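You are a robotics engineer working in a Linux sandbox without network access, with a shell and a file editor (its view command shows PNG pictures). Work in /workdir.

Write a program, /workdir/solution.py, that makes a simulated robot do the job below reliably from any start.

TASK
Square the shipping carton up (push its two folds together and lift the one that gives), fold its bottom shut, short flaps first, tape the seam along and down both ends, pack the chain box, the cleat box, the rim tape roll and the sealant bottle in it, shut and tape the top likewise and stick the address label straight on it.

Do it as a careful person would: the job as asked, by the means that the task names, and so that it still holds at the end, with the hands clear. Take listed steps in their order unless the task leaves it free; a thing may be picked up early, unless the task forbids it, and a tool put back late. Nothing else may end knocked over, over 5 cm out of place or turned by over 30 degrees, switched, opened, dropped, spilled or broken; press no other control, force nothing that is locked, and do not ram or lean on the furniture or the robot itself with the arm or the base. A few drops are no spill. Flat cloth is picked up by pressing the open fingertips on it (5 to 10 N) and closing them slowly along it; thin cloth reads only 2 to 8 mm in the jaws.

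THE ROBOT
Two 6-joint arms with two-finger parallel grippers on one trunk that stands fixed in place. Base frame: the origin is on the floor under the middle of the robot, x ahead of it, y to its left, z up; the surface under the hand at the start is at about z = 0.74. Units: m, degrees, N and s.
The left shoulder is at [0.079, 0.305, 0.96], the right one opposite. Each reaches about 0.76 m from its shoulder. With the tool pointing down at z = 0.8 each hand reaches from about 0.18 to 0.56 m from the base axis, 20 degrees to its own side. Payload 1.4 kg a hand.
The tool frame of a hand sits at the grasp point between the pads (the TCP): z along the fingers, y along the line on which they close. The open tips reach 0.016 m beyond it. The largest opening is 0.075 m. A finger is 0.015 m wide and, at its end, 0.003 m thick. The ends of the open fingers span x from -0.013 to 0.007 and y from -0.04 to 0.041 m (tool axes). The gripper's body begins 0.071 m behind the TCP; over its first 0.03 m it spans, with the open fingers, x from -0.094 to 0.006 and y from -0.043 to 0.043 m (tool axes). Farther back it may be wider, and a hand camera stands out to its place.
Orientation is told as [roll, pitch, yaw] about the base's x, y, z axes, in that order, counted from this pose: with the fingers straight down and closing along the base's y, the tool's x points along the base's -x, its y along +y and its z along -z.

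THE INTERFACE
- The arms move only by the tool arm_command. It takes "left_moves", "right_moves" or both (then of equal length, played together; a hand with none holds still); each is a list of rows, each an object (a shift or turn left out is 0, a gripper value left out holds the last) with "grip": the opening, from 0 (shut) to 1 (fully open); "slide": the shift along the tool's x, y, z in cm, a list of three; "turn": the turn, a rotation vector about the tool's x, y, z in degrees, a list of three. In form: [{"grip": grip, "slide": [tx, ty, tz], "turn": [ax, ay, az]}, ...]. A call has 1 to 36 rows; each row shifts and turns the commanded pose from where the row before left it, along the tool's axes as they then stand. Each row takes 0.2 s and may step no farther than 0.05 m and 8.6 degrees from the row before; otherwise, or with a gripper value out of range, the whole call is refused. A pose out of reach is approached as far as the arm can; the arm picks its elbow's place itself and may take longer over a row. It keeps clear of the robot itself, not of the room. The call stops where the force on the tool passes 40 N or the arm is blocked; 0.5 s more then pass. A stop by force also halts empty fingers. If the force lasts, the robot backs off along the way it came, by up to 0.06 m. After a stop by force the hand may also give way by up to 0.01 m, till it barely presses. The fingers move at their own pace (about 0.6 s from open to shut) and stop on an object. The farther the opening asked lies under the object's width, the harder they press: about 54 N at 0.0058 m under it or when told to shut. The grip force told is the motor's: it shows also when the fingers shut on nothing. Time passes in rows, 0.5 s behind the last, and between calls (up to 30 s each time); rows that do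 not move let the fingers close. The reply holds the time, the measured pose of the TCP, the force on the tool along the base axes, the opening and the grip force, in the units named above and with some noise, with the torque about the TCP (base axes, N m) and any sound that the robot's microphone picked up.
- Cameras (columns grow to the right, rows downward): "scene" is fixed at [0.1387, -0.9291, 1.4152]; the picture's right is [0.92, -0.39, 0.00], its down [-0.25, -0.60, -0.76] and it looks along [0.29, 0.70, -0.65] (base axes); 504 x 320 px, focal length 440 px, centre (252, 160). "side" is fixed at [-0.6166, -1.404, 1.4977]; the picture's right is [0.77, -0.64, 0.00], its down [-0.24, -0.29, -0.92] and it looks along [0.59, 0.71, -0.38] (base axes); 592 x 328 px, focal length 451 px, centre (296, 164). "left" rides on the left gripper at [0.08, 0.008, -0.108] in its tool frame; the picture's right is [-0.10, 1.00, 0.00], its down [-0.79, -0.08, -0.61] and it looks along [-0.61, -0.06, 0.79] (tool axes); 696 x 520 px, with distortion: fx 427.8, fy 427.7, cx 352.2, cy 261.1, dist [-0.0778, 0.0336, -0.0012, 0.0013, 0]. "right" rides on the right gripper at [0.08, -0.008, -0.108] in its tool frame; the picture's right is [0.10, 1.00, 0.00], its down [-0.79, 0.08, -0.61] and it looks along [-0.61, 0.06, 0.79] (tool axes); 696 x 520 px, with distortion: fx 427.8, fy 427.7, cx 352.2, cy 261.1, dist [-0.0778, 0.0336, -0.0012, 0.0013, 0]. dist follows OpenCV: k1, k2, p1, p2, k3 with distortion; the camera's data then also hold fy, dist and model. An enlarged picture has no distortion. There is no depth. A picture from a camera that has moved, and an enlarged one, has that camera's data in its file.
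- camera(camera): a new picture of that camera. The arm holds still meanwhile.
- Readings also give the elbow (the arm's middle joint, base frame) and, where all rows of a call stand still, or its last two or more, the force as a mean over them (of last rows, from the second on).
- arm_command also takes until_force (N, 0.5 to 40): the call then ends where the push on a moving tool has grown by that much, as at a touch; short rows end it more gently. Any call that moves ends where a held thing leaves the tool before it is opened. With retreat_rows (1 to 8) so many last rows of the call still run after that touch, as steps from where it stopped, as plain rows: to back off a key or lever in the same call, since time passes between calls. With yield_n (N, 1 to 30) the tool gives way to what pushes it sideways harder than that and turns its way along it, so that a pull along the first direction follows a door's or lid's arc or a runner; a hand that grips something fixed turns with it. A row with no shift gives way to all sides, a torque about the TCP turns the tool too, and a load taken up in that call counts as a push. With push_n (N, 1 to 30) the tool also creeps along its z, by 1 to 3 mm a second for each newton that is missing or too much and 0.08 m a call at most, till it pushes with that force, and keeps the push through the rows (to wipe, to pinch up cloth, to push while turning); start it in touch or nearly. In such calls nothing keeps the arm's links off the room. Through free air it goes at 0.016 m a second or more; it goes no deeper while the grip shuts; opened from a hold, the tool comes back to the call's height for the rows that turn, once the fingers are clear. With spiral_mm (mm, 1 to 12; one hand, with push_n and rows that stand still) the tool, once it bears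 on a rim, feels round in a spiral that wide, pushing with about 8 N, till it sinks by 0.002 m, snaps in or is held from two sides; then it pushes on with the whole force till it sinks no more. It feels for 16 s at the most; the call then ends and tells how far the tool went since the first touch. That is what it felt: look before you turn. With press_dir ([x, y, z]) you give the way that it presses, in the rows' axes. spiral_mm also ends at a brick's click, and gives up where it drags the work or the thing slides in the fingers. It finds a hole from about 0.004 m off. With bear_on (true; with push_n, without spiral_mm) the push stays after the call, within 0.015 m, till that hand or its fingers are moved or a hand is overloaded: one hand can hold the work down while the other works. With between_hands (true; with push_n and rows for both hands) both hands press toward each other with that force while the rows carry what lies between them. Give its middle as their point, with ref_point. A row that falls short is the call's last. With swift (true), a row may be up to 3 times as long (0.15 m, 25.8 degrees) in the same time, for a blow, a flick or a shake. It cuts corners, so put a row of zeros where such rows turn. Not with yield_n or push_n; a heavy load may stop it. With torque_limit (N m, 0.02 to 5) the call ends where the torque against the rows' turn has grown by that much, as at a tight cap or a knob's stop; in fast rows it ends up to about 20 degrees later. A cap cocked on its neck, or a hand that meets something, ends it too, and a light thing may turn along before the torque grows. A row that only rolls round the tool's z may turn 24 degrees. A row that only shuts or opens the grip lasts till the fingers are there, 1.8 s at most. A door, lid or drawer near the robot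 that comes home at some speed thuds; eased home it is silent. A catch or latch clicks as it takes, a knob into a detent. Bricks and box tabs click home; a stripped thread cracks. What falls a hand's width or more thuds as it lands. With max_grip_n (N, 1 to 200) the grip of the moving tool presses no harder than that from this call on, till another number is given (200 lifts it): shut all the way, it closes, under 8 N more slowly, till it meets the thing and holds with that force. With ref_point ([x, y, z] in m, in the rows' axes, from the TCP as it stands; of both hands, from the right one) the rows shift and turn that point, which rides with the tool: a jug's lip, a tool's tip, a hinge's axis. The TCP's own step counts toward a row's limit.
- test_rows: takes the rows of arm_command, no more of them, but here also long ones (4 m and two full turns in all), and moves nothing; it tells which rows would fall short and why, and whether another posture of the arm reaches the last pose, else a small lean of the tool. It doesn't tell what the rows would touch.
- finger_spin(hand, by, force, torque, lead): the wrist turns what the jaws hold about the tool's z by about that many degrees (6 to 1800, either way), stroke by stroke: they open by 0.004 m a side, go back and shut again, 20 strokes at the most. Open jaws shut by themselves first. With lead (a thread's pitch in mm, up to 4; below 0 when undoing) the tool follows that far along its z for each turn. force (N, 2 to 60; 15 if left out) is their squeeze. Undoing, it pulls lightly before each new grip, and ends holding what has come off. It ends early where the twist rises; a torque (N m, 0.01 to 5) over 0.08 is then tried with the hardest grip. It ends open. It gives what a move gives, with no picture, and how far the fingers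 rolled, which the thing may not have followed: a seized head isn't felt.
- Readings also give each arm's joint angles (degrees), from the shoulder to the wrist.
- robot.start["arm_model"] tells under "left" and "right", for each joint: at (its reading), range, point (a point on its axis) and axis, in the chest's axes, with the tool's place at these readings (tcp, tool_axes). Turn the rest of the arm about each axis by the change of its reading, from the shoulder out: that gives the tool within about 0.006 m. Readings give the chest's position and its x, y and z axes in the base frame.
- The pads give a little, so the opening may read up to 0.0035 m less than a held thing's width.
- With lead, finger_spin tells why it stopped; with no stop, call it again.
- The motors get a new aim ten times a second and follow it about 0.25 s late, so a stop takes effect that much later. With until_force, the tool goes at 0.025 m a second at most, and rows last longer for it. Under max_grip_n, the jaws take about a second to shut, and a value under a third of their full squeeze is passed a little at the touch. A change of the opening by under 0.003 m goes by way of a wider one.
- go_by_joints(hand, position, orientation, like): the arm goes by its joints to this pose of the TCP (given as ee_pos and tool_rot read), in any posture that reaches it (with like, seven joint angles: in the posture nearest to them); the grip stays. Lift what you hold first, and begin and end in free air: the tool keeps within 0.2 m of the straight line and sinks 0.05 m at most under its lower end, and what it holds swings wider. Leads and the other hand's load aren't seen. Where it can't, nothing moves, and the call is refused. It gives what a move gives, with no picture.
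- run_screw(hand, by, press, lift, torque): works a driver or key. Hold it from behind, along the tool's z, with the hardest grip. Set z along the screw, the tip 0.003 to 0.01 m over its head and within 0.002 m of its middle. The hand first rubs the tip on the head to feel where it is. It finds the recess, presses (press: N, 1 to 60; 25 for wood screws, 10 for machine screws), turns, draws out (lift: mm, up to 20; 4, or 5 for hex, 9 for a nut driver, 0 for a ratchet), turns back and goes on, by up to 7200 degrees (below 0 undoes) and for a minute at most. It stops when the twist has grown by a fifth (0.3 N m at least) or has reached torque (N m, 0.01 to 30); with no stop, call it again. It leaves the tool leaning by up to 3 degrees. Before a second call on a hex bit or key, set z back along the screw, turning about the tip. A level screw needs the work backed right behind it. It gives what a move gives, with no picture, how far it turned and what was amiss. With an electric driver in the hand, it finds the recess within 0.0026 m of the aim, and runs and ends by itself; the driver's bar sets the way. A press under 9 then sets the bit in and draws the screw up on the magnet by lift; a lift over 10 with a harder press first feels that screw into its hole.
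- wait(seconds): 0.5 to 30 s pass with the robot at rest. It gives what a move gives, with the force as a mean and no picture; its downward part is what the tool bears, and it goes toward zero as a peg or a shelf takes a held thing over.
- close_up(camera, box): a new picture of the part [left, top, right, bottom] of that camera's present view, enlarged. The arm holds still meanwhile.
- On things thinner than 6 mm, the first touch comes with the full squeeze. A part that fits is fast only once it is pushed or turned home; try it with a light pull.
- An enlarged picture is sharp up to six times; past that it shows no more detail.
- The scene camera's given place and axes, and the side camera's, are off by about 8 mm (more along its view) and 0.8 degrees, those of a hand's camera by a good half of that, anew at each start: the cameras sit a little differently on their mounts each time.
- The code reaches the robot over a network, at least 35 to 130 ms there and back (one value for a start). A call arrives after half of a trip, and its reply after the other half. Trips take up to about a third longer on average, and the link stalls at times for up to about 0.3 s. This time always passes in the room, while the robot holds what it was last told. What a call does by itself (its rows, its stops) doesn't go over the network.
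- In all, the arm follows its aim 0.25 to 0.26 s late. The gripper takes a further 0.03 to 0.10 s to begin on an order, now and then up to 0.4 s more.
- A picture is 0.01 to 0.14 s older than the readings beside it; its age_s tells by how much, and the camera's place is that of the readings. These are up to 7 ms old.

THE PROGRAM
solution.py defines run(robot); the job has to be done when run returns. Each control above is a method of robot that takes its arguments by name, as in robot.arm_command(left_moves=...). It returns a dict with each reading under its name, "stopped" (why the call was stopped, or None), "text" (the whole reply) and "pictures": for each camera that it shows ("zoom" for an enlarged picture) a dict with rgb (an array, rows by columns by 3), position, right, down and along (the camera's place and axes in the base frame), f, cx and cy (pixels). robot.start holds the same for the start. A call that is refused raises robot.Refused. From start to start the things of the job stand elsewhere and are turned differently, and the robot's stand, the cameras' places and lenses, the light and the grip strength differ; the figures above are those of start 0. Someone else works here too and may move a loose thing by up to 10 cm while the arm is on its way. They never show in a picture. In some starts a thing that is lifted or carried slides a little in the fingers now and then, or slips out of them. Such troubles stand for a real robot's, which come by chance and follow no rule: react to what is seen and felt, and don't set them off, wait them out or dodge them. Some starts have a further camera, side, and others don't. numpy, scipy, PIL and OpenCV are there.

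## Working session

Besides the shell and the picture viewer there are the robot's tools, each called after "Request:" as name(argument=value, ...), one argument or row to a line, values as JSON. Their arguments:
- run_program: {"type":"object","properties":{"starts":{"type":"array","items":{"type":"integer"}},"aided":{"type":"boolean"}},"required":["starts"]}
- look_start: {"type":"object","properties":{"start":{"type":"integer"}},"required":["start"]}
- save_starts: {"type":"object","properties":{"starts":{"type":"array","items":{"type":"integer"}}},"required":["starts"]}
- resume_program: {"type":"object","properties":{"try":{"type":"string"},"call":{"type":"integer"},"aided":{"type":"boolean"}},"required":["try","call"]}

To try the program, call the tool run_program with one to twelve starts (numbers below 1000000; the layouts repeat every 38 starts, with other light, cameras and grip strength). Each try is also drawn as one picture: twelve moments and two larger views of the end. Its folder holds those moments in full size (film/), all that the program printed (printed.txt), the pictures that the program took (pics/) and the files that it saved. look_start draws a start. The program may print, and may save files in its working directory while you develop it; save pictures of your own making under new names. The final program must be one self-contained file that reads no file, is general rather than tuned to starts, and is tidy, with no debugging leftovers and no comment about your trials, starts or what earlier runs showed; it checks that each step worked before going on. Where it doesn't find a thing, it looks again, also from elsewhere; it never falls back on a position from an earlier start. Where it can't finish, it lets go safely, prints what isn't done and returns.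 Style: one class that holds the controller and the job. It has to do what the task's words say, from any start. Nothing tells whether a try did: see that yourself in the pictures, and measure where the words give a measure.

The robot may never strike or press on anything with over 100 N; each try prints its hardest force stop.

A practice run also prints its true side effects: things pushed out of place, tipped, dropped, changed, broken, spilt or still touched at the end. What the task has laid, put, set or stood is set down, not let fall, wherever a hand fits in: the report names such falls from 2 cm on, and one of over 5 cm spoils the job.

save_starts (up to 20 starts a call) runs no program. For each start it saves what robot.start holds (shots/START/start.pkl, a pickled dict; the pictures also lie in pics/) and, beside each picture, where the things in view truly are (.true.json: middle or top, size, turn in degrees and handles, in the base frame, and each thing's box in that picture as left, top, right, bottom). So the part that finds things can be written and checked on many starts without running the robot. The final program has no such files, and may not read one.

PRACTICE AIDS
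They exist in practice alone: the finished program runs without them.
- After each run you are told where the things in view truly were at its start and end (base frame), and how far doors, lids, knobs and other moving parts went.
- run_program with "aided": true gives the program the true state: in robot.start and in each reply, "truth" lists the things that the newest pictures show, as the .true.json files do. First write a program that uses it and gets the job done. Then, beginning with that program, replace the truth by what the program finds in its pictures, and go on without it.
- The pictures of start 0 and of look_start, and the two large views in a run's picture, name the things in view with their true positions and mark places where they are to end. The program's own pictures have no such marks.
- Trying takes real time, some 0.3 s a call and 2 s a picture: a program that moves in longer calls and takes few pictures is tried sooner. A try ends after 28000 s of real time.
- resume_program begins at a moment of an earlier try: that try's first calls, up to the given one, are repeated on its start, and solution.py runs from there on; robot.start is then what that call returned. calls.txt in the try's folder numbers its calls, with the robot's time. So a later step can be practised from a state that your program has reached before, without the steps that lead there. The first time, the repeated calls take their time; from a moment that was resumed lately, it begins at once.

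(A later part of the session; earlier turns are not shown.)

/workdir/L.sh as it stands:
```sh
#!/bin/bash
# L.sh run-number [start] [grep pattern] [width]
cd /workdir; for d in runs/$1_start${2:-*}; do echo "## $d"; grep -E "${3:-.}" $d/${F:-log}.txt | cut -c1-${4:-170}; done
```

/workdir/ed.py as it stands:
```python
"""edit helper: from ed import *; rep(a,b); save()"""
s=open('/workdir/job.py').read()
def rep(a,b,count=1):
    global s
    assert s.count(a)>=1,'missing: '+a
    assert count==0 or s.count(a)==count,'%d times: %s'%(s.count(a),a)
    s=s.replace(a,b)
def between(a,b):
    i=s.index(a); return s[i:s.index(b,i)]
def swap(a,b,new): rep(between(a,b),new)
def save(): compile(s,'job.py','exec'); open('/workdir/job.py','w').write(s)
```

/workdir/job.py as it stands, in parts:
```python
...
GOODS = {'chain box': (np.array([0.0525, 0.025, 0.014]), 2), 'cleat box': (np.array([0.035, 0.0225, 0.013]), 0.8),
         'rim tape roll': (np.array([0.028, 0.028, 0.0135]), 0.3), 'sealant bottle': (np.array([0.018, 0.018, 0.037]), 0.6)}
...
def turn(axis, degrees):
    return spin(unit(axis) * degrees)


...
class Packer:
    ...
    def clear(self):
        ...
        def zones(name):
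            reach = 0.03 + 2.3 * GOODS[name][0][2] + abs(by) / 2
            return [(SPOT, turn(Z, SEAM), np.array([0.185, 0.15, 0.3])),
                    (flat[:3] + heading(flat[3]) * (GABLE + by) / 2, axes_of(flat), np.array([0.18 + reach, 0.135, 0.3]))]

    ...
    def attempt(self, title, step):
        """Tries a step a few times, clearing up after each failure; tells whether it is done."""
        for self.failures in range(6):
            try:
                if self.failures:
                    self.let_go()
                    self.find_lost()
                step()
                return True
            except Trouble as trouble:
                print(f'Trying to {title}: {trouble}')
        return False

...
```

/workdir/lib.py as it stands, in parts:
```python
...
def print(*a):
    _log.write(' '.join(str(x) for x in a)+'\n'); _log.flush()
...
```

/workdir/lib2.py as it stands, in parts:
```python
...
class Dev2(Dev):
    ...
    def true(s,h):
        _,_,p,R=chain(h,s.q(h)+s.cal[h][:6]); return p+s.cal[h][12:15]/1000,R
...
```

```bash
cd /workdir && ./py - <<'EOF'
import json,numpy as np
from job import *
for n in (26,11,22):
    T={t['name']:t for t in json.load(open(f'shots/{n}/pics/000_scene.true.json'))['things']}
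    c=T['shipping carton']; R=turn(Z,c['yaw'])
    print(n,c['centre'],c['yaw'],[(k[:5],np.round((np.array(T[k]['centre'])-c['centre'])@R,3)[:2].tolist()) for k in GOODS if k in T])
EOF
sed -n '/def set_aside/,/def clear/p' job.py
```

```text
26 [0.515, -0.065, 0.742] -90.0 [('chain', [-0.41, -0.109]), ('cleat', [-0.389, 0.002]), ('rim t', [-0.139, 0.104]), ('seala', [-0.141, -0.191])]
11 [0.401, -0.127, 0.742] -95.0 [('chain', [-0.227, -0.126]), ('cleat', [-0.327, -0.102]), ('rim t', [-0.167, 0.045]), ('seala', [-0.146, -0.174])]
22 [0.423, -0.178, 0.742] -109.0 [('chain', [-0.128, -0.191]), ('cleat', [-0.229, -0.22]), ('rim t', [-0.205, -0.081]), ('seala', [-0.217, -0.002])]
    def set_aside(self, name, zones, worth):
        """Moves one of the goods to the free place outside the zones that is worth most, and sets it upright there."""
        boxes, height, places = self.obstacles(name), GOODS[name][0][2], []
        others = [part[1:] for part in boxes]
        for x, y, yaw in block(np.arange(self.front + 0.035, 0.6, 0.02), np.arange(-0.4, 0.5, 0.02), [0] if name in ROUND else range(0, 180, 30)):
            pose = np.array([x, y, TABLE + height, yaw, 0, 0])
            balls = goods_balls(name, pose)
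            room = min(box_gaps(balls, others).min(), self.clutter_gap(balls))
            if room > 0.012 and balls[:, 0].min() > self.front + 0.005 and (not zones or box_gaps(balls, stack(zones)).min() > 0.008):
                places.append((200 * min(room, 0.04) + worth(pose), pose))
        ways, tried, tipped = self.any_grasps(name), set(), self.things[name][4:].any()
        for grasp, style in ways:
            if (grasp.hand, style) in tried or grasp.worth < min(0, ways[0][0].worth - 2):
                continue
            tried.add((grasp.hand, style))
            best = -np.inf, None
            for merit, pose in sorted(places, key=lambda place: -place[0]):
                if merit + 4 > best[0]:
                    there = self.best_grasp(grasp.hand, name, pose, style, boxes)
                    if there.worth > 0 and not zones:
                        there.worth = min(there.worth, max(self.packing_grasp(name, pose, boxes).worth, 0.1 * tipped))
                    if there.worth > 0:
                        best = max(best, (merit + there.worth, there.pose), key=lambda option: option[0])
            if best[1]:
                self.take(grasp)
                self.put(grasp.hand, *best[1])
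                return self.find_lost()
        raise Trouble(f'there is no free place for the {name}')

    def clear(self):
```

```bash
cd /workdir && cat > e1.py <<'EOF'
from ed import *
rep('''            reach = 0.03 + 2.3 * GOODS[name][0][2] + abs(by) / 2
''','''            height = 2 * GOODS[name][0][2]
''')
rep("np.array([0.18 + reach, 0.135, 0.3]))]","np.array([0.21 + height + abs(by) / 2, 0.108 + height, 0.3]))]")
save()
EOF
python3 e1.py; (timeout 550 ./py tmp/dry.py 2 $(seq 0 18) 2>&1 | cut -c1-190 | sed 's/stcu:[rl]trail -1[0-9];\?//g' > tmp/d1.txt & timeout 550 ./py tmp/dry.py 2 $(seq 19 37) 2>&1 | sed 's/stcu:[rl]trail -1[0-9];\?//g' | cut -c1-190 > tmp/d2.txt; wait); cat tmp/d1.txt tmp/d2.txt | sed 's/ cpu [0-9]*s sim//; s/([-0-9.,]*)//g' | cut -c1-130
```

```text
0 10s lch lcl rri rse | 
1 5s lse lri | 
2 3s lse | 
3 3s lcl | 
4 6s lch lse rcl | stcu:l-address@1190 -12; stcu:l-address@1198 -3;  stcu:l-address@1203 -3; stcu:l-address@1215 -3; stcu:l-ad
5 8s lcl lse lri nudge-0.03 | make room:rJ4@travel 0
6 4s lri nudge-0.06 | 
7 4s rse lcl | 
8 3s lse | 
9 8s lch lri lse nudge+0.09 | 
10 5s lch rcl | 
11 6s lri lse | 
12 10s lcl rse lri nudge-0.09 lcl nudge-0.06 | 
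13 3s lse | 
14 11s lch lse nudge-0.09 lch lcl lse nudge-0.09 | 
15 6s lch lse nudge-0.06 | 
16 8s lcl lri lse nudge-0.06 | 
17 5s lch rcl rse | 
18 5s lse lri | 
19 7s lcl lri rse | 
20 5s lcl lse | 
21 3s lri | 
22 7s lch lri lse | make room:l-sealant@688 -3; make room:l-sealant@690 -3
23 6s lse lri | stcu:r-gun@1195 -0; stcu:r-gun@1198 -0; 
24 7s lri lse lcl nudge+0.06 | make room:l-address@691 -1; 
25 10s lch lse lcl rri nudge-0.09 | 
26 6s lse lri nudge-0.03 |  
27 3s lse | 
28 10s rcl rse lch rri nudge-0.03 | stcu:r-gun@1195 -3; stcu:r-gun@1198 -1; 
29 4s lse lcl nudge-0.03 | 
30 5s lcl rri nudge-0.09 | make room:rJ4@travel 2
31 4s lse lcl | 
32 8s lri lcl lch nudge-0.09 lcl nudge-0.03 | 
33 5s lri rcl | 
34 4s lse nudge-0.03 | make room:rJ4@travel 1; 
35 6s lch lcl lse nudge+0.03 | 
36 6s lcl lri nudge-0.09 |  
37 5s lcl rri | 
```

Request:
run_program(
  starts=[16,23,4,24,28,15,29,14,26,0,12,37],
  aided=true,
)

```text
start 16: the program ran to its end; ended at 1474 s after 678 calls; force stops 0; side effects: none; picture: runs/070_start16/film.png
truly, at the start (base frame, m): shipping carton middle [0.483, -0.189, 0.742], turned -74.0 degrees; chain box middle [0.405, 0.199, 0.754], turned 168.0 degrees; shipping carton inside top [0.438, -0.202, 0.818], turned -74.0 degrees; cleat box middle [0.417, -0.002, 0.753], turned 84.0 degrees; rim tape roll middle [0.339, -0.06, 0.753], turned 107.0 degrees; sealant bottle middle [0.502, -0.018, 0.777], turned -53.0 degrees; address label middle [0.639, 0.088, 0.815], turned -62.0 degrees; shipping carton left bottom flap middle [0.391, -0.184, 0.748], turned to 0.0 degrees (shut 90.0, open 0.0); shipping carton front bottom flap middle [0.395, -0.214, 0.742], turned to 0.0 degrees (shut 90.0, open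 0.0); shipping carton back bottom flap middle [0.436, -0.358, 0.751], turned to 0.0 degrees (shut 90.0, open 0.0); pad pin middle [0.465, 0.349, 0.766], turned 14.0 degrees; shipping carton left wall middle [0.475, -0.16, 0.748], turned to 2.0 degrees (shut 90.0, open 0.0); shipping carton right bottom flap middle [0.447, -0.386, 0.744], turned to -0.0 degrees (shut 90.0, open 0.0); shipping carton back wall middle [0.524, -0.334, 0.751], turned to 178.0 degrees (shut 90.0, open 0.0); transport wedge middle [0.535, 0.344, 0.779], turned -90.0 degrees; pin board middle [0.5, 0.345, 0.754], turned -90.0 degrees
truly, at the end (base frame, m): shipping carton middle [0.459, -0.101, 0.795], turned -47.0 degrees; chain box middle [0.446, -0.174, 0.761], turned 136.0 degrees; shipping carton inside top [0.403, -0.154, 0.748], turned -47.0 degrees; cleat box middle [0.374, -0.105, 0.76], turned 119.0 degrees; rim tape roll middle [0.417, -0.151, 0.789], turned 33.0 degrees; sealant bottle middle [0.35, 0.126, 0.777], turned -54.0 degrees; address label middle [0.639, 0.088, 0.815], turned -62.0 degrees
truly, parts that move: shipping carton left bottom flap turns from 90 (shut) to 0 (open) degrees: 0 at the start, 0 to 155 on the way, 90 at the end; shipping carton front bottom flap turns from 90 (shut) to 0 (open) degrees: 0 at the start, 0 to 90.4 on the way, 90.3 at the end; shipping carton back bottom flap turns from 90 (shut) to 0 (open) degrees: 0 at the start, -22.7 to 90.4 on the way, 90.2 at the end; shipping carton left wall turns from 90 (shut) to 0 (open) degrees: 2 at the start, 2 to 135 on the way, 87.5 at the end; shipping carton right bottom flap turns from 90 (shut) to 0 (open) degrees: -0 at the start, -0 to 152.7 on the way, 90 at the end; shipping carton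 back wall turns from 90 (shut) to 0 (open) degrees: 178 at the start, 45 to 178 on the way, 92.5 at the end; shipping carton right wall turns from 90 (shut) to 0 (open) degrees: 2 at the start, 2 to 135 on the way, 87.5 at the end; shipping carton left top flap turns from 90 (shut) to 0 (open) degrees: 0 at the start, 0 to 0 on the way, 0 at the end

start 23: the program ran to its end; ended at 1619 s after 728 calls; force stops 0; side effects: cleat box was let fall 2 cm into its place; picture: runs/070_start23/film.png
truly, at the start (base frame, m): shipping carton middle [0.465, -0.115, 0.742], turned -90.0 degrees; chain box middle [0.407, 0.277, 0.754], turned 17.0 degrees; shipping carton inside top [0.418, -0.115, 0.818], turned -90.0 degrees; cleat box middle [0.291, 0.105, 0.753], turned 88.0 degrees; rim tape roll middle [0.548, 0.022, 0.753], turned -80.0 degrees; sealant bottle middle [0.297, -0.045, 0.777], turned -79.0 degrees; address label middle [0.54, 0.16, 0.815], turned -90.0 degrees; shipping carton left bottom flap middle [0.378, -0.085, 0.748], turned to 0.0 degrees (shut 90.0, open 0.0); shipping carton front bottom flap middle [0.374, -0.115, 0.742], turned to 0.0 degrees (shut 90.0, open 0.0); pad pin middle [0.415, 0.399, 0.766], turned 14.0 degrees; shipping carton back bottom flap middle [0.374, -0.265, 0.751], turned to 0.0 degrees (shut 90.0, open 0.0); shipping carton left wall middle [0.465, -0.085, 0.748], turned to 2.0 degrees (shut 90.0, open 0.0); transport wedge middle [0.485, 0.394, 0.779], turned -90.0 degrees; pin board middle [0.45, 0.395, 0.754], turned -90.0 degrees; shipping carton back wall middle [0.465, -0.265, 0.751], turned to 178.0 degrees (shut 90.0, open 0.0); shipping carton right wall middle [0.465, -0.295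, 0.744], turned to 2.0 degrees (shut 90.0, open 0.0)
truly, at the end (base frame, m): shipping carton middle [0.469, -0.1, 0.795], turned -46.0 degrees; chain box middle [0.455, -0.179, 0.761], turned -44.0 degrees; shipping carton inside top [0.414, -0.153, 0.748], turned -46.0 degrees; cleat box middle [0.384, -0.113, 0.76], turned -61.0 degrees; rim tape roll middle [0.427, -0.155, 0.789], turned 114.0 degrees; sealant bottle middle [0.345, 0.045, 0.777], turned -75.0 degrees; address label middle [0.54, 0.16, 0.815], turned -90.0 degrees
truly, parts that move: shipping carton left bottom flap turns from 90 (shut) to 0 (open) degrees: 0 at the start, 0 to 154 on the way, 90 at the end; shipping carton front bottom flap turns from 90 (shut) to 0 (open) degrees: 0 at the start, -3 to 90.4 on the way, 90.3 at the end; shipping carton back bottom flap turns from 90 (shut) to 0 (open) degrees: 0 at the start, -21.8 to 90.4 on the way, 90.3 at the end; shipping carton left wall turns from 90 (shut) to 0 (open) degrees: 2 at the start, 2 to 135 on the way, 88 at the end; shipping carton back wall turns from 90 (shut) to 0 (open) degrees: 178 at the start, 45 to 178 on the way, 92 at the end; shipping carton right wall turns from 90 (shut) to 0 (open) degrees: 2 at the start, 2 to 135 on the way, 88 at the end; shipping carton left top flap turns from 90 (shut) to 0 (open) degrees: 0 at the start, 0 to 0 on the way, 0 at the end; shipping carton front top flap turns from 90 (shut) to 0 (open) degrees: 0 at the start, -21.5 to 10.2 on the way, 0.9 at the end

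start 4: the program ran to its end; ended at 2189 s after 1011 calls; force stops 0; side effects: rim tape roll was let fall 2 cm into its place; picture: runs/070_start4/film.png
truly, at the start (base frame, m): shipping carton middle [0.466, -0.256, 0.742], turned -96.0 degrees; chain box middle [0.427, 0.093, 0.754], turned -120.0 degrees; shipping carton inside top [0.419, -0.251, 0.818], turned -96.0 degrees; cleat box middle [0.46, -0.063, 0.753], turned -124.0 degrees; rim tape roll middle [0.303, 0.089, 0.753], turned 104.0 degrees; sealant bottle middle [0.296, -0.052, 0.777], turned 23.0 degrees; address label middle [0.558, -0.011, 0.815], turned -94.0 degrees; shipping carton front bottom flap middle [0.375, -0.246, 0.742], turned to 0.0 degrees (shut 90.0, open 0.0); shipping carton left bottom flap middle [0.382, -0.217, 0.748], turned to 0.0 degrees (shut 90.0, open 0.0); shipping carton back bottom flap middle [0.36, -0.395, 0.751], turned to 0.0 degrees (shut 90.0, open 0.0); shipping carton right bottom flap middle [0.36, -0.426, 0.744], turned to -0.0 degrees (shut 90.0, open 0.0); shipping carton left wall middle [0.469, -0.226, 0.748], turned to 2.0 degrees (shut 90.0, open 0.0); shipping carton back wall middle [0.45, -0.405, 0.751], turned to 178.0 degrees (shut 90.0, open 0.0); pad pin middle [0.415, 0.248, 0.766], turned 14.0 degrees; pad board middle [0.45, 0.515, 0.752], turned -90.0 degrees; shipping carton right wall middle [0.447, -0.435, 0.744], turned to 2.0 degrees (shut 90.0, open 0.0)
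truly, at the end (base frame, m): shipping carton middle [0.464, -0.097, 0.795], turned -44.0 degrees; chain box middle [0.453, -0.169, 0.761], turned 140.0 degrees; shipping carton inside top [0.411, -0.152, 0.748], turned -44.0 degrees; cleat box middle [0.382, -0.099, 0.76], turned -59.0 degrees; rim tape roll middle [0.421, -0.144, 0.788], turned -74.0 degrees; sealant bottle middle [0.387, -0.193, 0.78], turned 161.0 degrees; address label middle [0.558, -0.011, 0.815], turned -94.0 degrees
truly, parts that move: shipping carton front bottom flap turns from 90 (shut) to 0 (open) degrees: 0 at the start, 0 to 90.4 on the way, 90 at the end; shipping carton left bottom flap turns from 90 (shut) to 0 (open) degrees: 0 at the start, 0 to 155 on the way, 89.7 at the end; shipping carton back bottom flap turns from 90 (shut) to 0 (open) degrees: 0 at the start, -27.2 to 90.4 on the way, 90 at the end; shipping carton right bottom flap turns from 90 (shut) to 0 (open) degrees: -0 at the start, -0 to 152.8 on the way, 89.7 at the end; shipping carton left wall turns from 90 (shut) to 0 (open) degrees: 2 at the start, 2 to 135 on the way, 87.4 at the end; shipping carton back wall turns from 90 (shut) to 0 (open) degrees: 178 at the start, 45 to 178 on the way, 92.6 at the end; shipping carton right wall turns from 90 (shut) to 0 (open) degrees: 2 at the start, 2 to 135 on the way, 87.4 at the end; shipping carton left top flap turns from 90 (shut) to 0 (open) degrees: 0 at the start, 0 to 154.5 on the way, 93.5 at the end

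start 24: the program ran to its end; ended at 801 s after 379 calls; force stops 0; side effects: none; picture: runs/070_start24/film.png
truly, at the start (base frame, m): shipping carton middle [0.426, -0.168, 0.742], turned -96.0 degrees; chain box middle [0.337, 0.178, 0.754], turned 16.0 degrees; shipping carton inside top [0.379, -0.163, 0.818], turned -96.0 degrees; cleat box middle [0.427, 0.009, 0.753], turned 27.0 degrees; rim tape roll middle [0.33, 0.013, 0.753], turned 147.0 degrees; sealant bottle middle [0.274, -0.069, 0.777], turned 41.0 degrees; address label middle [0.526, 0.061, 0.815], turned -95.0 degrees; shipping carton left bottom flap middle [0.342, -0.129, 0.748], turned to 0.0 degrees (shut 90.0, open 0.0); shipping carton front bottom flap middle [0.335, -0.158, 0.742], turned to 0.0 degrees (shut 90.0, open 0.0); shipping carton left wall middle [0.429, -0.138, 0.748], turned to 2.0 degrees (shut 90.0, open 0.0); shipping carton back bottom flap middle [0.319, -0.307, 0.751], turned to 0.0 degrees (shut 90.0, open 0.0); shipping carton right bottom flap middle [0.319, -0.337, 0.744], turned to -0.0 degrees (shut 90.0, open 0.0); shipping carton back wall middle [0.409, -0.317, 0.751], turned to 178.0 degrees (shut 90.0, open 0.0); shipping carton left top flap middle [0.516, -0.148, 0.748], turned to 0.0 degrees (shut 90.0, open 0.0); shipping carton right wall middle [0.406, -0.347, 0.744], turned to 2.0 degrees (shut 90.0, open 0.0); shipping carton front top flap middle [0.517, -0.179, 0.742], turned to 0.0 degrees (shut 90.0, open 0.0)
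truly, at the end (base frame, m): shipping carton middle [0.361, -0.224, 0.869], turned -43.0 degrees; chain box middle [0.337, 0.178, 0.754], turned 16.0 degrees; cleat box middle [0.469, 0.178, 0.753], turned 180.0 degrees; rim tape roll middle [0.287, 0.06, 0.753], turned 143.0 degrees; sealant bottle middle [0.288, 0.259, 0.777], turned 41.0 degrees; address label middle [0.526, 0.061, 0.815], turned -95.0 degrees
truly, parts that move: shipping carton left bottom flap turns from 90 (shut) to 0 (open) degrees: 0 at the start, 0 to 154.8 on the way, 93.6 at the end; shipping carton front bottom flap turns from 90 (shut) to 0 (open) degrees: 0 at the start, -1.1 to 90.4 on the way, 53.3 at the end; shipping carton left wall turns from 90 (shut) to 0 (open) degrees: 2 at the start, 2 to 135 on the way, 87.4 at the end; shipping carton back bottom flap turns from 90 (shut) to 0 (open) degrees: 0 at the start, -22.3 to 90.4 on the way, 53 at the end; shipping carton right bottom flap turns from 90 (shut) to 0 (open) degrees: -0 at the start, -0 to 154.1 on the way, 93.1 at the end; shipping carton back wall turns from 90 (shut) to 0 (open) degrees: 178 at the start, 45 to 178 on the way, 92.6 at the end; shipping carton left top flap turns from 90 (shut) to 0 (open) degrees: 0 at the start, 0 to 0 on the way, 0 at the end; shipping carton right wall turns from 90 (shut) to 0 (open) degrees: 2 at the start, 2 to 135 on the way, 87.4 at the end

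start 28: the program ran to its end; ended at 312 s after 139 calls; force stops 1, the hardest at 40 N; side effects: pk rim tape is still touched; picture: runs/070_start28/film.png
truly, at the start (base frame, m): shipping carton middle [0.545, -0.236, 0.742], turned -89.0 degrees; chain box middle [0.402, 0.056, 0.754], turned 172.0 degrees; shipping carton inside top [0.498, -0.237, 0.818], turned -89.0 degrees; cleat box middle [0.419, -0.091, 0.753], turned 130.0 degrees; rim tape roll middle [0.575, -0.066, 0.753], turned 72.0 degrees; sealant bottle middle [0.36, -0.168, 0.777], turned 173.0 degrees; address label middle [0.525, 0.09, 0.815], turned -78.0 degrees; shipping carton front bottom flap middle [0.453, -0.237, 0.742], turned to 0.0 degrees (shut 90.0, open 0.0); shipping carton left bottom flap middle [0.457, -0.207, 0.748], turned to 0.0 degrees (shut 90.0, open 0.0); pad pin middle [0.465, 0.298, 0.766], turned 14.0 degrees; shipping carton back bottom flap middle [0.455, -0.387, 0.751], turned to 0.0 degrees (shut 90.0, open 0.0); shipping carton right bottom flap middle [0.459, -0.417, 0.744], turned to -0.0 degrees (shut 90.0, open 0.0); transport wedge middle [0.535, 0.294, 0.779], turned -90.0 degrees; pin board middle [0.5, 0.295, 0.754], turned -90.0 degrees; pad board middle [0.5, 0.565, 0.752], turned -90.0 degrees; shipping carton left wall middle [0.544, -0.206, 0.748], turned to 2.0 degrees (shut 90.0, open 0.0)
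truly, at the end (base frame, m): shipping carton middle [0.545, -0.236, 0.742], turned -89.0 degrees; chain box middle [0.402, 0.056, 0.754], turned 172.0 degrees; shipping carton inside top [0.498, -0.237, 0.818], turned -89.0 degrees; cleat box middle [0.397, 0.162, 0.753], turned -150.0 degrees; rim tape roll middle [0.62, -0.049, 1.111], turned 84.0 degrees; sealant bottle middle [0.34, -0.317, 0.777], turned 143.0 degrees; address label middle [0.525, 0.09, 0.815], turned -78.0 degrees; label feeder middle [0.55, 0.095, 0.777], turned -78.0 degrees; carton leaflet middle [0.778, -0.237, 0.873], turned -90.0 degrees; shipping carton left top flap middle [0.632, -0.205, 0.748], turned to 0.0 degrees (shut 90.0, open 0.0); shipping carton left wall middle [0.544, -0.206, 0.748], turned to 2.0 degrees (shut 90.0, open 0.0); shipping carton front top flap middle [0.636, -0.235, 0.742], turned to 0.0 degrees (shut 90.0, open 0.0); shipping carton left bottom flap middle [0.457, -0.207, 0.748], turned to 0.0 degrees (shut 90.0, open 0.0); shipping carton front bottom flap middle [0.453, -0.237, 0.742], turned to 0.0 degrees (shut 90.0, open 0.0)
truly, parts that move: shipping carton front bottom flap turns from 90 (shut) to 0 (open) degrees: 0 at the start, 0 to 0 on the way, 0 at the end; shipping carton left bottom flap turns from 90 (shut) to 0 (open) degrees: 0 at the start, 0 to 0 on the way, 0 at the end; shipping carton back bottom flap turns from 90 (shut) to 0 (open) degrees: 0 at the start, 0 to 0 on the way, 0 at the end; shipping carton right bottom flap turns from 90 (shut) to 0 (open) degrees: -0 at the start, -0 to -0 on the way, -0 at the end; shipping carton left wall turns from 90 (shut) to 0 (open) degrees: 2 at the start, 2 to 2 on the way, 2 at the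 end; shipping carton back wall turns from 90 (shut) to 0 (open) degrees: 178 at the start, 178 to 178 on the way, 178 at the end; shipping carton right wall turns from 90 (shut) to 0 (open) degrees: 2 at the start, 2 to 2 on the way, 2 at the end; shipping carton left top flap turns from 90 (shut) to 0 (open) degrees: 0 at the start, 0 to 0 on the way, 0 at the end

start 15: the program ran to its end; ended at 738 s after 341 calls; force stops 0; side effects: none; picture: runs/070_start15/film.png
truly, at the start (base frame, m): shipping carton middle [0.473, -0.178, 0.742], turned -61.0 degrees; chain box middle [0.462, 0.095, 0.754], turned 161.0 degrees; shipping carton inside top [0.432, -0.201, 0.818], turned -61.0 degrees; cleat box middle [0.535, 0.202, 0.753], turned 124.0 degrees; rim tape roll middle [0.592, 0.025, 0.753], turned -159.0 degrees; sealant bottle middle [0.426, 0.014, 0.777], turned -99.0 degrees; address label middle [0.69, 0.113, 0.815], turned -87.0 degrees; shipping carton left bottom flap middle [0.382, -0.194, 0.748], turned to 0.0 degrees (shut 90.0, open 0.0); shipping carton front bottom flap middle [0.394, -0.223, 0.742], turned to 0.0 degrees (shut 90.0, open 0.0); shipping carton left wall middle [0.459, -0.152, 0.748], turned to 2.0 degrees (shut 90.0, open 0.0); pad pin middle [0.515, 0.349, 0.766], turned 14.0 degrees; shipping carton left top flap middle [0.535, -0.109, 0.748], turned to 0.0 degrees (shut 90.0, open 0.0); shipping carton back bottom flap middle [0.467, -0.353, 0.751], turned to 0.0 degrees (shut 90.0, open 0.0); shipping carton front top flap middle [0.553, -0.133, 0.742], turned to 0.0 degrees (shut 90.0, open 0.0); pin board middle [0.55, 0.345, 0.754], turned -90.0 degrees; transport wedge middle [0.585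, 0.344, 0.779], turned -90.0 degrees
truly, at the end (base frame, m): shipping carton middle [0.367, -0.205, 0.869], turned -42.0 degrees; chain box middle [0.448, 0.119, 0.754], turned -180.0 degrees; shipping carton inside top [0.418, -0.148, 0.916], turned -42.0 degrees; cleat box middle [0.535, 0.202, 0.753], turned 124.0 degrees; rim tape roll middle [0.592, 0.025, 0.753], turned -159.0 degrees; sealant bottle middle [0.386, 0.201, 0.777], turned -70.0 degrees; address label middle [0.69, 0.113, 0.815], turned -87.0 degrees
truly, parts that move: shipping carton left bottom flap turns from 90 (shut) to 0 (open) degrees: 0 at the start, 0 to 154.7 on the way, 93.6 at the end; shipping carton front bottom flap turns from 90 (shut) to 0 (open) degrees: 0 at the start, 0 to 90.4 on the way, 53.2 at the end; shipping carton left wall turns from 90 (shut) to 0 (open) degrees: 2 at the start, 2 to 135 on the way, 87.4 at the end; shipping carton left top flap turns from 90 (shut) to 0 (open) degrees: 0 at the start, 0 to 0 on the way, 0 at the end; shipping carton back bottom flap turns from 90 (shut) to 0 (open) degrees: 0 at the start, -24.5 to 90.4 on the way, 53.2 at the end; shipping carton front top flap turns from 90 (shut) to 0 (open) degrees: 0 at the start, -0.2 to 1.5 on the way, 1.4 at the end; shipping carton back wall turns from 90 (shut) to 0 (open) degrees: 178 at the start, 45 to 178 on the way, 92.6 at the end; shipping carton right bottom flap turns from 90 (shut) to 0 (open) degrees: -0 at the start, -0 to 152.1 on the way, 91.8 at the end

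start 29: the program ran to its end; ended at 809 s after 365 calls; force stops 0; side effects: none; picture: runs/070_start29/film.png
truly, at the start (base frame, m): shipping carton middle [0.492, -0.177, 0.742], turned -74.0 degrees; chain box middle [0.492, 0.205, 0.754], turned 108.0 degrees; shipping carton inside top [0.447, -0.19, 0.818], turned -74.0 degrees; cleat box middle [0.515, 0.052, 0.753], turned -18.0 degrees; rim tape roll middle [0.652, -0.03, 0.753], turned -148.0 degrees; sealant bottle middle [0.466, -0.021, 0.777], turned 73.0 degrees; address label middle [0.705, 0.097, 0.815], turned -58.0 degrees; shipping carton left bottom flap middle [0.4, -0.172, 0.748], turned to 0.0 degrees (shut 90.0, open 0.0); shipping carton front bottom flap middle [0.405, -0.202, 0.742], turned to 0.0 degrees (shut 90.0, open 0.0); shipping carton left wall middle [0.484, -0.148, 0.748], turned to 2.0 degrees (shut 90.0, open 0.0); pad pin middle [0.515, 0.349, 0.766], turned 14.0 degrees; shipping carton back bottom flap middle [0.447, -0.346, 0.751], turned to 0.0 degrees (shut 90.0, open 0.0); shipping carton left top flap middle [0.568, -0.123, 0.748], turned to 0.0 degrees (shut 90.0, open 0.0); pin board middle [0.55, 0.345, 0.754], turned -90.0 degrees; shipping carton front top flap middle [0.58, -0.151, 0.742], turned to 0.0 degrees (shut 90.0, open 0.0); transport wedge middle [0.585, 0.344, 0.779], turned -90.0 degrees
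truly, at the end (base frame, m): shipping carton middle [0.399, -0.204, 0.869], turned -31.0 degrees; chain box middle [0.492, 0.205, 0.754], turned 108.0 degrees; shipping carton inside top [0.439, -0.138, 0.916], turned -31.0 degrees; cleat box middle [0.563, 0.101, 0.753], turned -1.0 degrees; rim tape roll middle [0.652, -0.03, 0.753], turned -148.0 degrees; sealant bottle middle [0.421, 0.141, 0.777], turned 88.0 degrees; address label middle [0.705, 0.097, 0.815], turned -58.0 degrees
truly, parts that move: shipping carton left bottom flap turns from 90 (shut) to 0 (open) degrees: 0 at the start, 0 to 154.6 on the way, 93.3 at the end; shipping carton front bottom flap turns from 90 (shut) to 0 (open) degrees: 0 at the start, -4.2 to 90.4 on the way, 53.1 at the end; shipping carton left wall turns from 90 (shut) to 0 (open) degrees: 2 at the start, 2 to 135 on the way, 87.4 at the end; shipping carton back bottom flap turns from 90 (shut) to 0 (open) degrees: 0 at the start, -21.9 to 90.4 on the way, 49.2 at the end; shipping carton left top flap turns from 90 (shut) to 0 (open) degrees: 0 at the start, 0 to 0 on the way, 0 at the end; shipping carton front top flap turns from 90 (shut) to 0 (open) degrees: 0 at the start, -0.2 to 2.6 on the way, 0.9 at the end; shipping carton right bottom flap turns from 90 (shut) to 0 (open) degrees: -0 at the start, -0 to 153.4 on the way, 92.6 at the end; shipping carton back wall turns from 90 (shut) to 0 (open) degrees: 178 at the start, 45 to 178 on the way, 92.6 at the end

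start 14: the program ran to its end; ended at 1062 s after 501 calls; force stops 0; side effects: none; picture: runs/070_start14/film.png
truly, at the start (base frame, m): shipping carton middle [0.422, -0.195, 0.742], turned -70.0 degrees; chain box middle [0.448, 0.051, 0.754], turned -98.0 degrees; shipping carton inside top [0.378, -0.212, 0.818], turned -70.0 degrees; cleat box middle [0.359, 0.183, 0.753], turned -81.0 degrees; rim tape roll middle [0.598, -0.069, 0.753], turned -75.0 degrees; sealant bottle middle [0.352, -0.029, 0.777], turned 166.0 degrees; address label middle [0.595, 0.156, 0.815], turned -88.0 degrees; shipping carton left bottom flap middle [0.33, -0.198, 0.748], turned to 0.0 degrees (shut 90.0, open 0.0); shipping carton front bottom flap middle [0.337, -0.227, 0.742], turned to 0.0 degrees (shut 90.0, open 0.0); shipping carton left wall middle [0.412, -0.167, 0.748], turned to 2.0 degrees (shut 90.0, open 0.0); shipping carton back bottom flap middle [0.389, -0.368, 0.751], turned to 0.0 degrees (shut 90.0, open 0.0); shipping carton back wall middle [0.475, -0.336, 0.751], turned to 178.0 degrees (shut 90.0, open 0.0); shipping carton left top flap middle [0.494, -0.137, 0.748], turned to 0.0 degrees (shut 90.0, open 0.0); pad pin middle [0.465, 0.348, 0.766], turned 14.0 degrees; shipping carton front top flap middle [0.508, -0.163, 0.742], turned to 0.0 degrees (shut 90.0, open 0.0); shipping carton right bottom flap middle [0.403, -0.395, 0.744], turned to -0.0 degrees (shut 90.0, open 0.0)
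truly, at the end (base frame, m): shipping carton middle [0.329, -0.224, 0.869], turned -50.0 degrees; chain box middle [0.357, 0.402, 0.754], turned -120.0 degrees; shipping carton inside top [0.388, -0.175, 0.916], turned -50.0 degrees; cleat box middle [0.359, 0.183, 0.753], turned -81.0 degrees; rim tape roll middle [0.598, -0.069, 0.753], turned -75.0 degrees; sealant bottle middle [0.355, 0.278, 0.777], turned -150.0 degrees; address label middle [0.595, 0.156, 0.815], turned -88.0 degrees; red tape gun middle [0.508, -0.565, 0.769], turned 17.0 degrees; shipping carton right wall middle [0.459, -0.259, 0.869], turned to 87.4 degrees (shut 90.0, open 0.0); shipping carton right bottom flap middle [0.435, -0.229, 0.917], turned to 92.4 degrees (shut 90.0, open 0.0); shipping carton front bottom flap middle [0.358, -0.2, 0.922], turned to 90.2 degrees (shut 90.0, open 0.0); shipping carton right top flap middle [0.458, -0.259, 0.782], turned to -0.0 degrees (shut 90.0, open 0.0); shipping carton front top flap middle [0.33, -0.224, 0.778], turned to 1.5 degrees (shut 90.0, open 0.0); shipping carton back bottom flap middle [0.421, -0.155, 0.922], turned to 90.4 degrees (shut 90.0, open 0.0)
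truly, parts that move: shipping carton left bottom flap turns from 90 (shut) to 0 (open) degrees: 0 at the start, 0 to 154.8 on the way, 93.3 at the end; shipping carton front bottom flap turns from 90 (shut) to 0 (open) degrees: 0 at the start, -3.5 to 90.4 on the way, 90.2 at the end; shipping carton left wall turns from 90 (shut) to 0 (open) degrees: 2 at the start, 2 to 135 on the way, 87.4 at the end; shipping carton back bottom flap turns from 90 (shut) to 0 (open) degrees: 0 at the start, -23.1 to 90.4 on the way, 90.4 at the end; shipping carton back wall turns from 90 (shut) to 0 (open) degrees: 178 at the start, 45 to 178 on the way, 92.6 at the end; shipping carton left top flap turns from 90 (shut) to 0 (open) degrees: 0 at the start, 0 to 0 on the way, 0 at the end; shipping carton front top flap turns from 90 (shut) to 0 (open) degrees: 0 at the start, -0.2 to 3.1 on the way, 1.5 at the end; shipping carton right bottom flap turns from 90 (shut) to 0 (open) degrees: -0 at the start, -0 to 153.1 on the way, 92.4 at the end

start 26: the program ran to its end; ended at 479 s after 236 calls; force stops 0; side effects: none; picture: runs/070_start26/film.png
truly, at the start (base frame, m): shipping carton middle [0.515, -0.065, 0.742], turned -90.0 degrees; chain box middle [0.406, 0.345, 0.754], turned 3.0 degrees; shipping carton inside top [0.468, -0.065, 0.818], turned -90.0 degrees; cleat box middle [0.517, 0.324, 0.753], turned 51.0 degrees; rim tape roll middle [0.619, 0.074, 0.753], turned 144.0 degrees; sealant bottle middle [0.324, 0.076, 0.777], turned -36.0 degrees; address label middle [0.59, 0.21, 0.815], turned -90.0 degrees; shipping carton front bottom flap middle [0.424, -0.065, 0.742], turned to 0.0 degrees (shut 90.0, open 0.0);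 shipping carton left bottom flap middle [0.428, -0.035, 0.748], turned to 0.0 degrees (shut 90.0, open 0.0); shipping carton back bottom flap middle [0.424, -0.215, 0.751], turned to 0.0 degrees (shut 90.0, open 0.0); shipping carton right bottom flap middle [0.428, -0.245, 0.744], turned to -0.0 degrees (shut 90.0, open 0.0); shipping carton left wall middle [0.515, -0.035, 0.748], turned to 2.0 degrees (shut 90.0, open 0.0); shipping carton back wall middle [0.515, -0.215, 0.751], turned to 178.0 degrees (shut 90.0, open 0.0); shipping carton right wall middle [0.515, -0.245, 0.744], turned to 2.0 degrees (shut 90.0, open 0.0); pad pin middle [0.465, 0.449, 0.766], turned 14.0 degrees; shipping carton left top flap middle [0.602, -0.035, 0.748], turned to 0.0 degrees (shut 90.0, open 0.0)
truly, at the end (base frame, m): shipping carton middle [0.515, -0.009, 0.742], turned -93.0 degrees; chain box middle [0.406, 0.345, 0.754], turned 3.0 degrees; shipping carton inside top [0.468, -0.006, 0.818], turned -93.0 degrees; cleat box middle [0.517, 0.324, 0.753], turned 51.0 degrees; rim tape roll middle [0.473, 0.198, 0.753], turned 83.0 degrees; sealant bottle middle [0.336, 0.24, 0.777], turned -6.0 degrees; address label middle [0.59, 0.21, 0.815], turned -90.0 degrees
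truly, parts that move: shipping carton front bottom flap turns from 90 (shut) to 0 (open) degrees: 0 at the start, 0 to 0.2 on the way, 0.2 at the end; shipping carton left bottom flap turns from 90 (shut) to 0 (open) degrees: 0 at the start, 0 to 0.9 on the way, 0.9 at the end; shipping carton back bottom flap turns from 90 (shut) to 0 (open) degrees: 0 at the start, 0 to 0 on the way, 0 at the end; shipping carton right bottom flap turns from 90 (shut) to 0 (open) degrees: -0 at the start, -0 to -0 on the way, -0 at the end; shipping carton left wall turns from 90 (shut) to 0 (open) degrees: 2 at the start, 2 to 100.1 on the way, 45.3 at the end; shipping carton back wall turns from 90 (shut) to 0 (open) degrees: 178 at the start, 79.9 to 178 on the way, 134.7 at the end; shipping carton right wall turns from 90 (shut) to 0 (open) degrees: 2 at the start, 2 to 100.1 on the way, 45.3 at the end; shipping carton left top flap turns from 90 (shut) to 0 (open) degrees: 0 at the start, 0 to 0 on the way, 0 at the end

start 0: the program ran to its end; ended at 526 s after 255 calls; force stops 0; side effects: none; picture: runs/070_start0/film.png
truly, at the start (base frame, m): shipping carton middle [0.452, -0.319, 0.742], turned -104.0 degrees; chain box middle [0.338, 0.083, 0.754], turned 1.0 degrees; shipping carton inside top [0.406, -0.308, 0.818], turned -104.0 degrees; cleat box middle [0.307, -0.014, 0.753], turned 8.0 degrees; rim tape roll middle [0.496, -0.105, 0.753], turned -106.0 degrees; sealant bottle middle [0.311, -0.169, 0.777], turned 27.0 degrees; address label middle [0.527, 0.068, 0.815], turned -111.0 degrees; shipping carton front bottom flap middle [0.363, -0.297, 0.742], turned to 0.0 degrees (shut 90.0, open 0.0); shipping carton left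 bottom flap middle [0.374, -0.269, 0.748], turned to 0.0 degrees (shut 90.0, open 0.0); shipping carton back bottom flap middle [0.328, -0.443, 0.751], turned to 0.0 degrees (shut 90.0, open 0.0); pad pin middle [0.415, 0.249, 0.766], turned 14.0 degrees; shipping carton right bottom flap middle [0.325, -0.473, 0.744], turned to -0.0 degrees (shut 90.0, open 0.0); shipping carton left wall middle [0.459, -0.289, 0.748], turned to 2.0 degrees (shut 90.0, open 0.0); shipping carton back wall middle [0.417, -0.464, 0.751], turned to 178.0 degrees (shut 90.0, open 0.0); pin board middle [0.45, 0.245, 0.754], turned -90.0 degrees; pad board middle [0.45, 0.515, 0.752], turned -90.0 degrees
truly, at the end (base frame, m): shipping carton middle [0.417, -0.192, 0.742], turned -133.0 degrees; chain box middle [0.313, 0.156, 0.754], turned -120.0 degrees; shipping carton inside top [0.383, -0.16, 0.818], turned -133.0 degrees; cleat box middle [0.43, 0.116, 0.753], turned -120.0 degrees; rim tape roll middle [0.311, 0.276, 0.753], turned -136.0 degrees; sealant bottle middle [0.285, 0.021, 0.777], turned 58.0 degrees; address label middle [0.527, 0.068, 0.815], turned -111.0 degrees; shipping carton right wall middle [0.305, -0.312, 0.79], turned to 39.5 degrees (shut 90.0, open 0.0); shipping carton right top flap middle [0.369, -0.371, 0.79], turned to 0.4 degrees (shut 90.0, open 0.0); shipping carton right bottom flap middle [0.241, -0.252, 0.79], turned to 0.1 degrees (shut 90.0, open 0.0); shipping carton back wall middle [0.338, -0.276, 0.841], turned to 140.5 degrees (shut 90.0, open 0.0)
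truly, parts that move: shipping carton front bottom flap turns from 90 (shut) to 0 (open) degrees: 0 at the start, 0 to 1.1 on the way, 1.1 at the end; shipping carton left bottom flap turns from 90 (shut) to 0 (open) degrees: 0 at the start, 0 to 0.1 on the way, -0 at the end; shipping carton back bottom flap turns from 90 (shut) to 0 (open) degrees: 0 at the start, 0 to 0.1 on the way, 0.1 at the end; shipping carton right bottom flap turns from 90 (shut) to 0 (open) degrees: -0 at the start, -0 to 0.2 on the way, 0.1 at the end; shipping carton left wall turns from 90 (shut) to 0 (open) degrees: 2 at the start, 2 to 95.2 on the way, 39.5 at the end; shipping carton back wall turns from 90 (shut) to 0 (open) degrees: 178 at the start, 84.8 to 178 on the way, 140.5 at the end; shipping carton right wall turns from 90 (shut) to 0 (open) degrees: 2 at the start, 2 to 95.2 on the way, 39.5 at the end; shipping carton left top flap turns from 90 (shut) to 0 (open) degrees: 0 at the start, 0 to 0 on the way, 0 at the end

start 12: the program ran to its end; ended at 748 s after 380 calls; force stops 0; side effects: none; picture: runs/070_start12/film.png
truly, at the start (base frame, m): shipping carton middle [0.417, -0.301, 0.742], turned -84.0 degrees; chain box middle [0.334, 0.182, 0.754], turned 92.0 degrees; shipping carton inside top [0.37, -0.306, 0.818], turned -84.0 degrees; cleat box middle [0.397, -0.022, 0.753], turned 18.0 degrees; rim tape roll middle [0.539, -0.018, 0.753], turned 39.0 degrees; sealant bottle middle [0.406, -0.135, 0.777], turned -2.0 degrees; address label middle [0.478, 0.15, 0.815], turned -118.0 degrees; pad pin middle [0.415, 0.298, 0.766], turned 14.0 degrees; shipping carton left bottom flap middle [0.326, -0.281, 0.748], turned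 to 0.0 degrees (shut 90.0, open 0.0); transport wedge middle [0.485, 0.294, 0.779], turned -90.0 degrees; shipping carton front bottom flap middle [0.326, -0.311, 0.742], turned to 0.0 degrees (shut 90.0, open 0.0); pin board middle [0.45, 0.295, 0.754], turned -90.0 degrees; shipping carton left wall middle [0.413, -0.271, 0.748], turned to 2.0 degrees (shut 90.0, open 0.0); pad board middle [0.45, 0.565, 0.752], turned -90.0 degrees; shipping carton back bottom flap middle [0.342, -0.46, 0.751], turned to 0.0 degrees (shut 90.0, open 0.0); shipping carton left top flap middle [0.5, -0.262, 0.748], turned to 0.0 degrees (shut 90.0, open 0.0)
truly, at the end (base frame, m): shipping carton middle [0.393, -0.024, 0.742], turned -109.0 degrees; chain box middle [0.304, 0.197, 0.754], turned 0.0 degrees; shipping carton inside top [0.349, -0.009, 0.818], turned -109.0 degrees; cleat box middle [0.286, 0.296, 0.753], turned 1.0 degrees; rim tape roll middle [0.6, 0.006, 0.753], turned 92.0 degrees; sealant bottle middle [0.364, 0.398, 0.777], turned 72.0 degrees; address label middle [0.475, 0.168, 0.815], turned -125.0 degrees
truly, parts that move: shipping carton left bottom flap turns from 90 (shut) to 0 (open) degrees: 0 at the start, -0.3 to 0 on the way, -0 at the end; shipping carton front bottom flap turns from 90 (shut) to 0 (open) degrees: 0 at the start, 0 to 1.2 on the way, 0.4 at the end; shipping carton left wall turns from 90 (shut) to 0 (open) degrees: 2 at the start, 2 to 71.3 on the way, 8.6 at the end; shipping carton back bottom flap turns from 90 (shut) to 0 (open) degrees: 0 at the start, 0 to 0.1 on the way, 0.1 at the end; shipping carton left top flap turns from 90 (shut) to 0 (open) degrees: 0 at the start, -5.1 to 0 on the way, -0.5 at the end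; shipping carton front top flap turns from 90 (shut) to 0 (open) degrees: 0 at the start, 0 to 0.7 on the way, 0.7 at the end; shipping carton back wall turns from 90 (shut) to 0 (open) degrees: 178 at the start, 108.7 to 178 on the way, 171.4 at the end; shipping carton right bottom flap turns from 90 (shut) to 0 (open) degrees: -0 at the start, -0 to 0.5 on the way, 0.5 at the end

start 37: the program ran to its end; ended at 2270 s after 1041 calls; force stops 0; side effects: none; picture: runs/070_start37/film.png
truly, at the start (base frame, m): shipping carton middle [0.515, -0.165, 0.742], turned -90.0 degrees; chain box middle [0.539, 0.225, 0.754], turned -13.0 degrees; shipping carton inside top [0.468, -0.165, 0.818], turned -90.0 degrees; cleat box middle [0.376, 0.013, 0.753], turned -174.0 degrees; rim tape roll middle [0.598, -0.029, 0.753], turned -8.0 degrees; sealant bottle middle [0.329, 0.147, 0.777], turned -115.0 degrees; address label middle [0.59, 0.11, 0.815], turned -90.0 degrees; shipping carton front bottom flap middle [0.424, -0.165, 0.742], turned to 0.0 degrees (shut 90.0, open 0.0); shipping carton left bottom flap middle [0.428, -0.135, 0.748], turned to 0.0 degrees (shut 90.0, open 0.0); shipping carton back bottom flap middle [0.424, -0.315, 0.751], turned to 0.0 degrees (shut 90.0, open 0.0); shipping carton right bottom flap middle [0.428, -0.345, 0.744], turned to -0.0 degrees (shut 90.0, open 0.0); shipping carton left wall middle [0.515, -0.135, 0.748], turned to 2.0 degrees (shut 90.0, open 0.0); shipping carton back wall middle [0.515, -0.315, 0.751], turned to 178.0 degrees (shut 90.0, open 0.0); shipping carton right wall middle [0.515, -0.345, 0.744], turned to 2.0 degrees (shut 90.0, open 0.0); pad pin middle [0.465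, 0.348, 0.766], turned 14.0 degrees; shipping carton left top flap middle [0.602, -0.135, 0.748], turned to 0.0 degrees (shut 90.0, open 0.0)
truly, at the end (base frame, m): shipping carton middle [0.468, -0.102, 0.795], turned -45.0 degrees; chain box middle [0.455, -0.181, 0.761], turned -43.0 degrees; shipping carton inside top [0.413, -0.156, 0.748], turned -45.0 degrees; cleat box middle [0.383, -0.105, 0.76], turned 121.0 degrees; rim tape roll middle [0.425, -0.151, 0.788], turned -111.0 degrees; sealant bottle middle [0.385, -0.202, 0.78], turned -16.0 degrees; address label middle [0.59, 0.11, 0.815], turned -90.0 degrees; red tape gun middle [0.508, -0.565, 0.769], turned 17.0 degrees; shipping carton back top flap middle [0.385, -0.193, 0.871], turned to 53.3 degrees (shut 90.0, open 0.0); shipping carton back wall middle [0.363, -0.215, 0.795], turned to 92.6 degrees (shut 90.0, open 0.0); shipping carton right top flap middle [0.463, -0.208, 0.842], turned to 92.5 degrees (shut 90.0, open 0.0); shipping carton right wall middle [0.491, -0.234, 0.795], turned to 87.4 degrees (shut 90.0, open 0.0); shipping carton back bottom flap middle [0.39, -0.188, 0.742], turned to 90.0 degrees (shut 90.0, open 0.0); shipping carton right bottom flap middle [0.463, -0.208, 0.745], turned to 89.7 degrees (shut 90.0, open 0.0)
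truly, parts that move: shipping carton front bottom flap turns from 90 (shut) to 0 (open) degrees: 0 at the start, 0 to 90.4 on the way, 90 at the end; shipping carton left bottom flap turns from 90 (shut) to 0 (open) degrees: 0 at the start, 0 to 154.7 on the way, 89.7 at the end; shipping carton back bottom flap turns from 90 (shut) to 0 (open) degrees: 0 at the start, -21 to 90.4 on the way, 90 at the end; shipping carton right bottom flap turns from 90 (shut) to 0 (open) degrees: -0 at the start, -0 to 153.4 on the way, 89.7 at the end; shipping carton left wall turns from 90 (shut) to 0 (open) degrees: 2 at the start, 2 to 135 on the way, 87.4 at the end; shipping carton back wall turns from 90 (shut) to 0 (open) degrees: 178 at the start, 45 to 178 on the way, 92.6 at the end; shipping carton right wall turns from 90 (shut) to 0 (open) degrees: 2 at the start, 2 to 135 on the way, 87.4 at the end; shipping carton left top flap turns from 90 (shut) to 0 (open) degrees: 0 at the start, 0 to 155.1 on the way, 93.7 at the end
```

```bash
cd /workdir; ./L.sh 070 '*' 'Trying|Error|LET_GO|Not done|gave|packed|   tape' 150 | sed 's/Trying to //'
```

```text
## runs/070_start0
square the carton up: spoilt on purpose
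square the carton up: the arms stopped: stopped in row 5 (right hand): the held thing left the tool; the commanded pose is now the measured 
square the carton up: the arms stopped: stopped in row 2 (right hand): the held thing left the tool; the commanded pose is now the measured 
gave up
## runs/070_start12
square the carton up: spoilt on purpose
square the carton up: the arms stopped: stopped in row 4 (right hand): the held thing left the tool; the commanded pose is now the measured 
square the carton up: the left hand does not get down to its fold
gave up
## runs/070_start14
tape the bottom: the tape gun is caught
tape the bottom: the tape gun is caught
tape the bottom: the tape has torn
gave up
## runs/070_start15
tape the bottom: the arms stopped: stopped in row 15 (right hand): the held thing left the tool; the commanded pose is now the measured one
tape the bottom: the right arm cannot reach far enough
tape the bottom: the right arm cannot reach far enough
gave up
## runs/070_start16
   tape [24 24 24 24 24 24 24 24 24 23 27 27 11 13 24 25] [4 4 4 4 4 4 4 4 3 3 3 2 1 1 2 2]
pack the sealant bottle: the sealant bottle is not in the jaws as it should be
pack the sealant bottle: the sealant bottle is not in the jaws as it should be
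pack the sealant bottle: the sealant bottle is not in the jaws as it should be
gave up
## runs/070_start23
tape the bottom: the tape has not stuck
   tape [25 25 25 25 26 26 27 26 26 26 24  0  0  0  0  0] [3 3 3 3 2 2 2 2 2 2 1 0 0 0 0 0]
pack the sealant bottle: the sealant bottle is not in the jaws as it should be
pack the sealant bottle: the sealant bottle is not in the jaws as it should be
pack the sealant bottle: the sealant bottle is not in the jaws as it should be
gave up
## runs/070_start24
tape the bottom: the arms stopped: stopped in row 27 (right hand): the held thing left the tool; the commanded pose is now the measured one
tape the bottom: the right arm cannot reach far enough
tape the bottom: the right arm cannot reach far enough
gave up
## runs/070_start26
square the carton up: spoilt on purpose
square the carton up: the left hand does not get down to its fold
square the carton up: the left hand does not get down to its fold
gave up
## runs/070_start28
make room: the cleat box is not where it was
make room: the arms stopped: stopped in row 5 (right hand): the force on the tool passed its limit at 40 N (the readings are from after the 
   !! LET_GO the right arm cannot reach far enough ['let_go:1736', 'put_back:695', 'put:681', 'travel:635']
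make room: the right arm cannot reach far enough
   !! LET_GO the right arm cannot reach far enough ['let_go:1736', 'put_back:695', 'put:681', 'travel:635']
make room: the right arm cannot reach far enough
   !! LET_GO the right arm cannot reach far enough ['let_go:1736', 'put_back:695', 'put:681', 'travel:635']
make room: the right arm cannot reach far enough
   !! LET_GO the right arm cannot reach far enough ['let_go:1736', 'put_back:695', 'put:681', 'travel:635']
make room: the right arm cannot reach far enough
   !! LET_GO the right arm cannot reach far enough ['let_go:1736', 'put_back:695', 'put:681', 'travel:635']
   !! LET_GO the right arm cannot reach far enough ['let_go:1736', 'put_back:695', 'put:681', 'travel:635']
   !! LET_GO the right arm cannot reach far enough ['let_go:1736', 'put_back:695', 'put:681', 'travel:635']
Not done: make room, square the carton up, stand it on its head, fold the short bottom flaps, fold the long bottom flaps, tape the bottom, turn the ca
## runs/070_start29
tape the bottom: the tape gun is caught
tape the bottom: the right arm cannot reach far enough
tape the bottom: the right arm cannot reach far enough
gave up
## runs/070_start37
make room: the arms stopped: stopped in row 16 (left hand): the held thing left the tool; the commanded pose is now the measured one
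   tape [23 23 23 22 22 22 21 21 20 23 23 24  6  9 25 25] [3 3 3 3 3 3 3 3 3 2 2 2 1 1 1 1]
   tape [23 24 23 23 23 23 22 21 21 20 20 19  6  8 26 25] [4 4 4 4 4 4 4 4 4 4 3 3 1 1 1 1]
   tape [23 23 22 21 21 21 20 18 15 18 19 19  4  7  0  0] [4 4 4 4 4 4 4 4 3 2 1 1 1 1 0 0]
tape the top: the tape has torn
tape the top: the tape has torn
tape the top: the tape has torn
gave up
## runs/070_start4
   tape [25 25 26 27 26 25 24 23 21 18 15 26  4  5 24 24] [3 3 2 2 2 2 2 2 2 2 2 1 1 1 1 1]
   tape [25 25 27 26 26 26 26 26 26 26 26 29  5  5 27 27] [3 2 2 2 2 2 2 2 2 2 2 1 1 1 1 1]
   tape [26 26 26 26 26 26 27 26 26 27 25 26  6  6 25 25] [3 3 3 3 3 3 3 2 2 2 2 2 1 1 1 1]
pack the chain box: the arms stopped: stopped in row 6 (left hand): the held thing left the tool; the commanded pose is now the measured one
pack the chain box: the arms stopped: stopped in row 4 (left hand): the held thing left the tool; the commanded pose is now the measured one
tape the top: the tape has not stuck
tape the top: the arms stopped: stopped in row 20 (right hand): the held thing left the tool; the commanded pose is now the measured one
tape the top: the right arm cannot reach far enough
gave up
```

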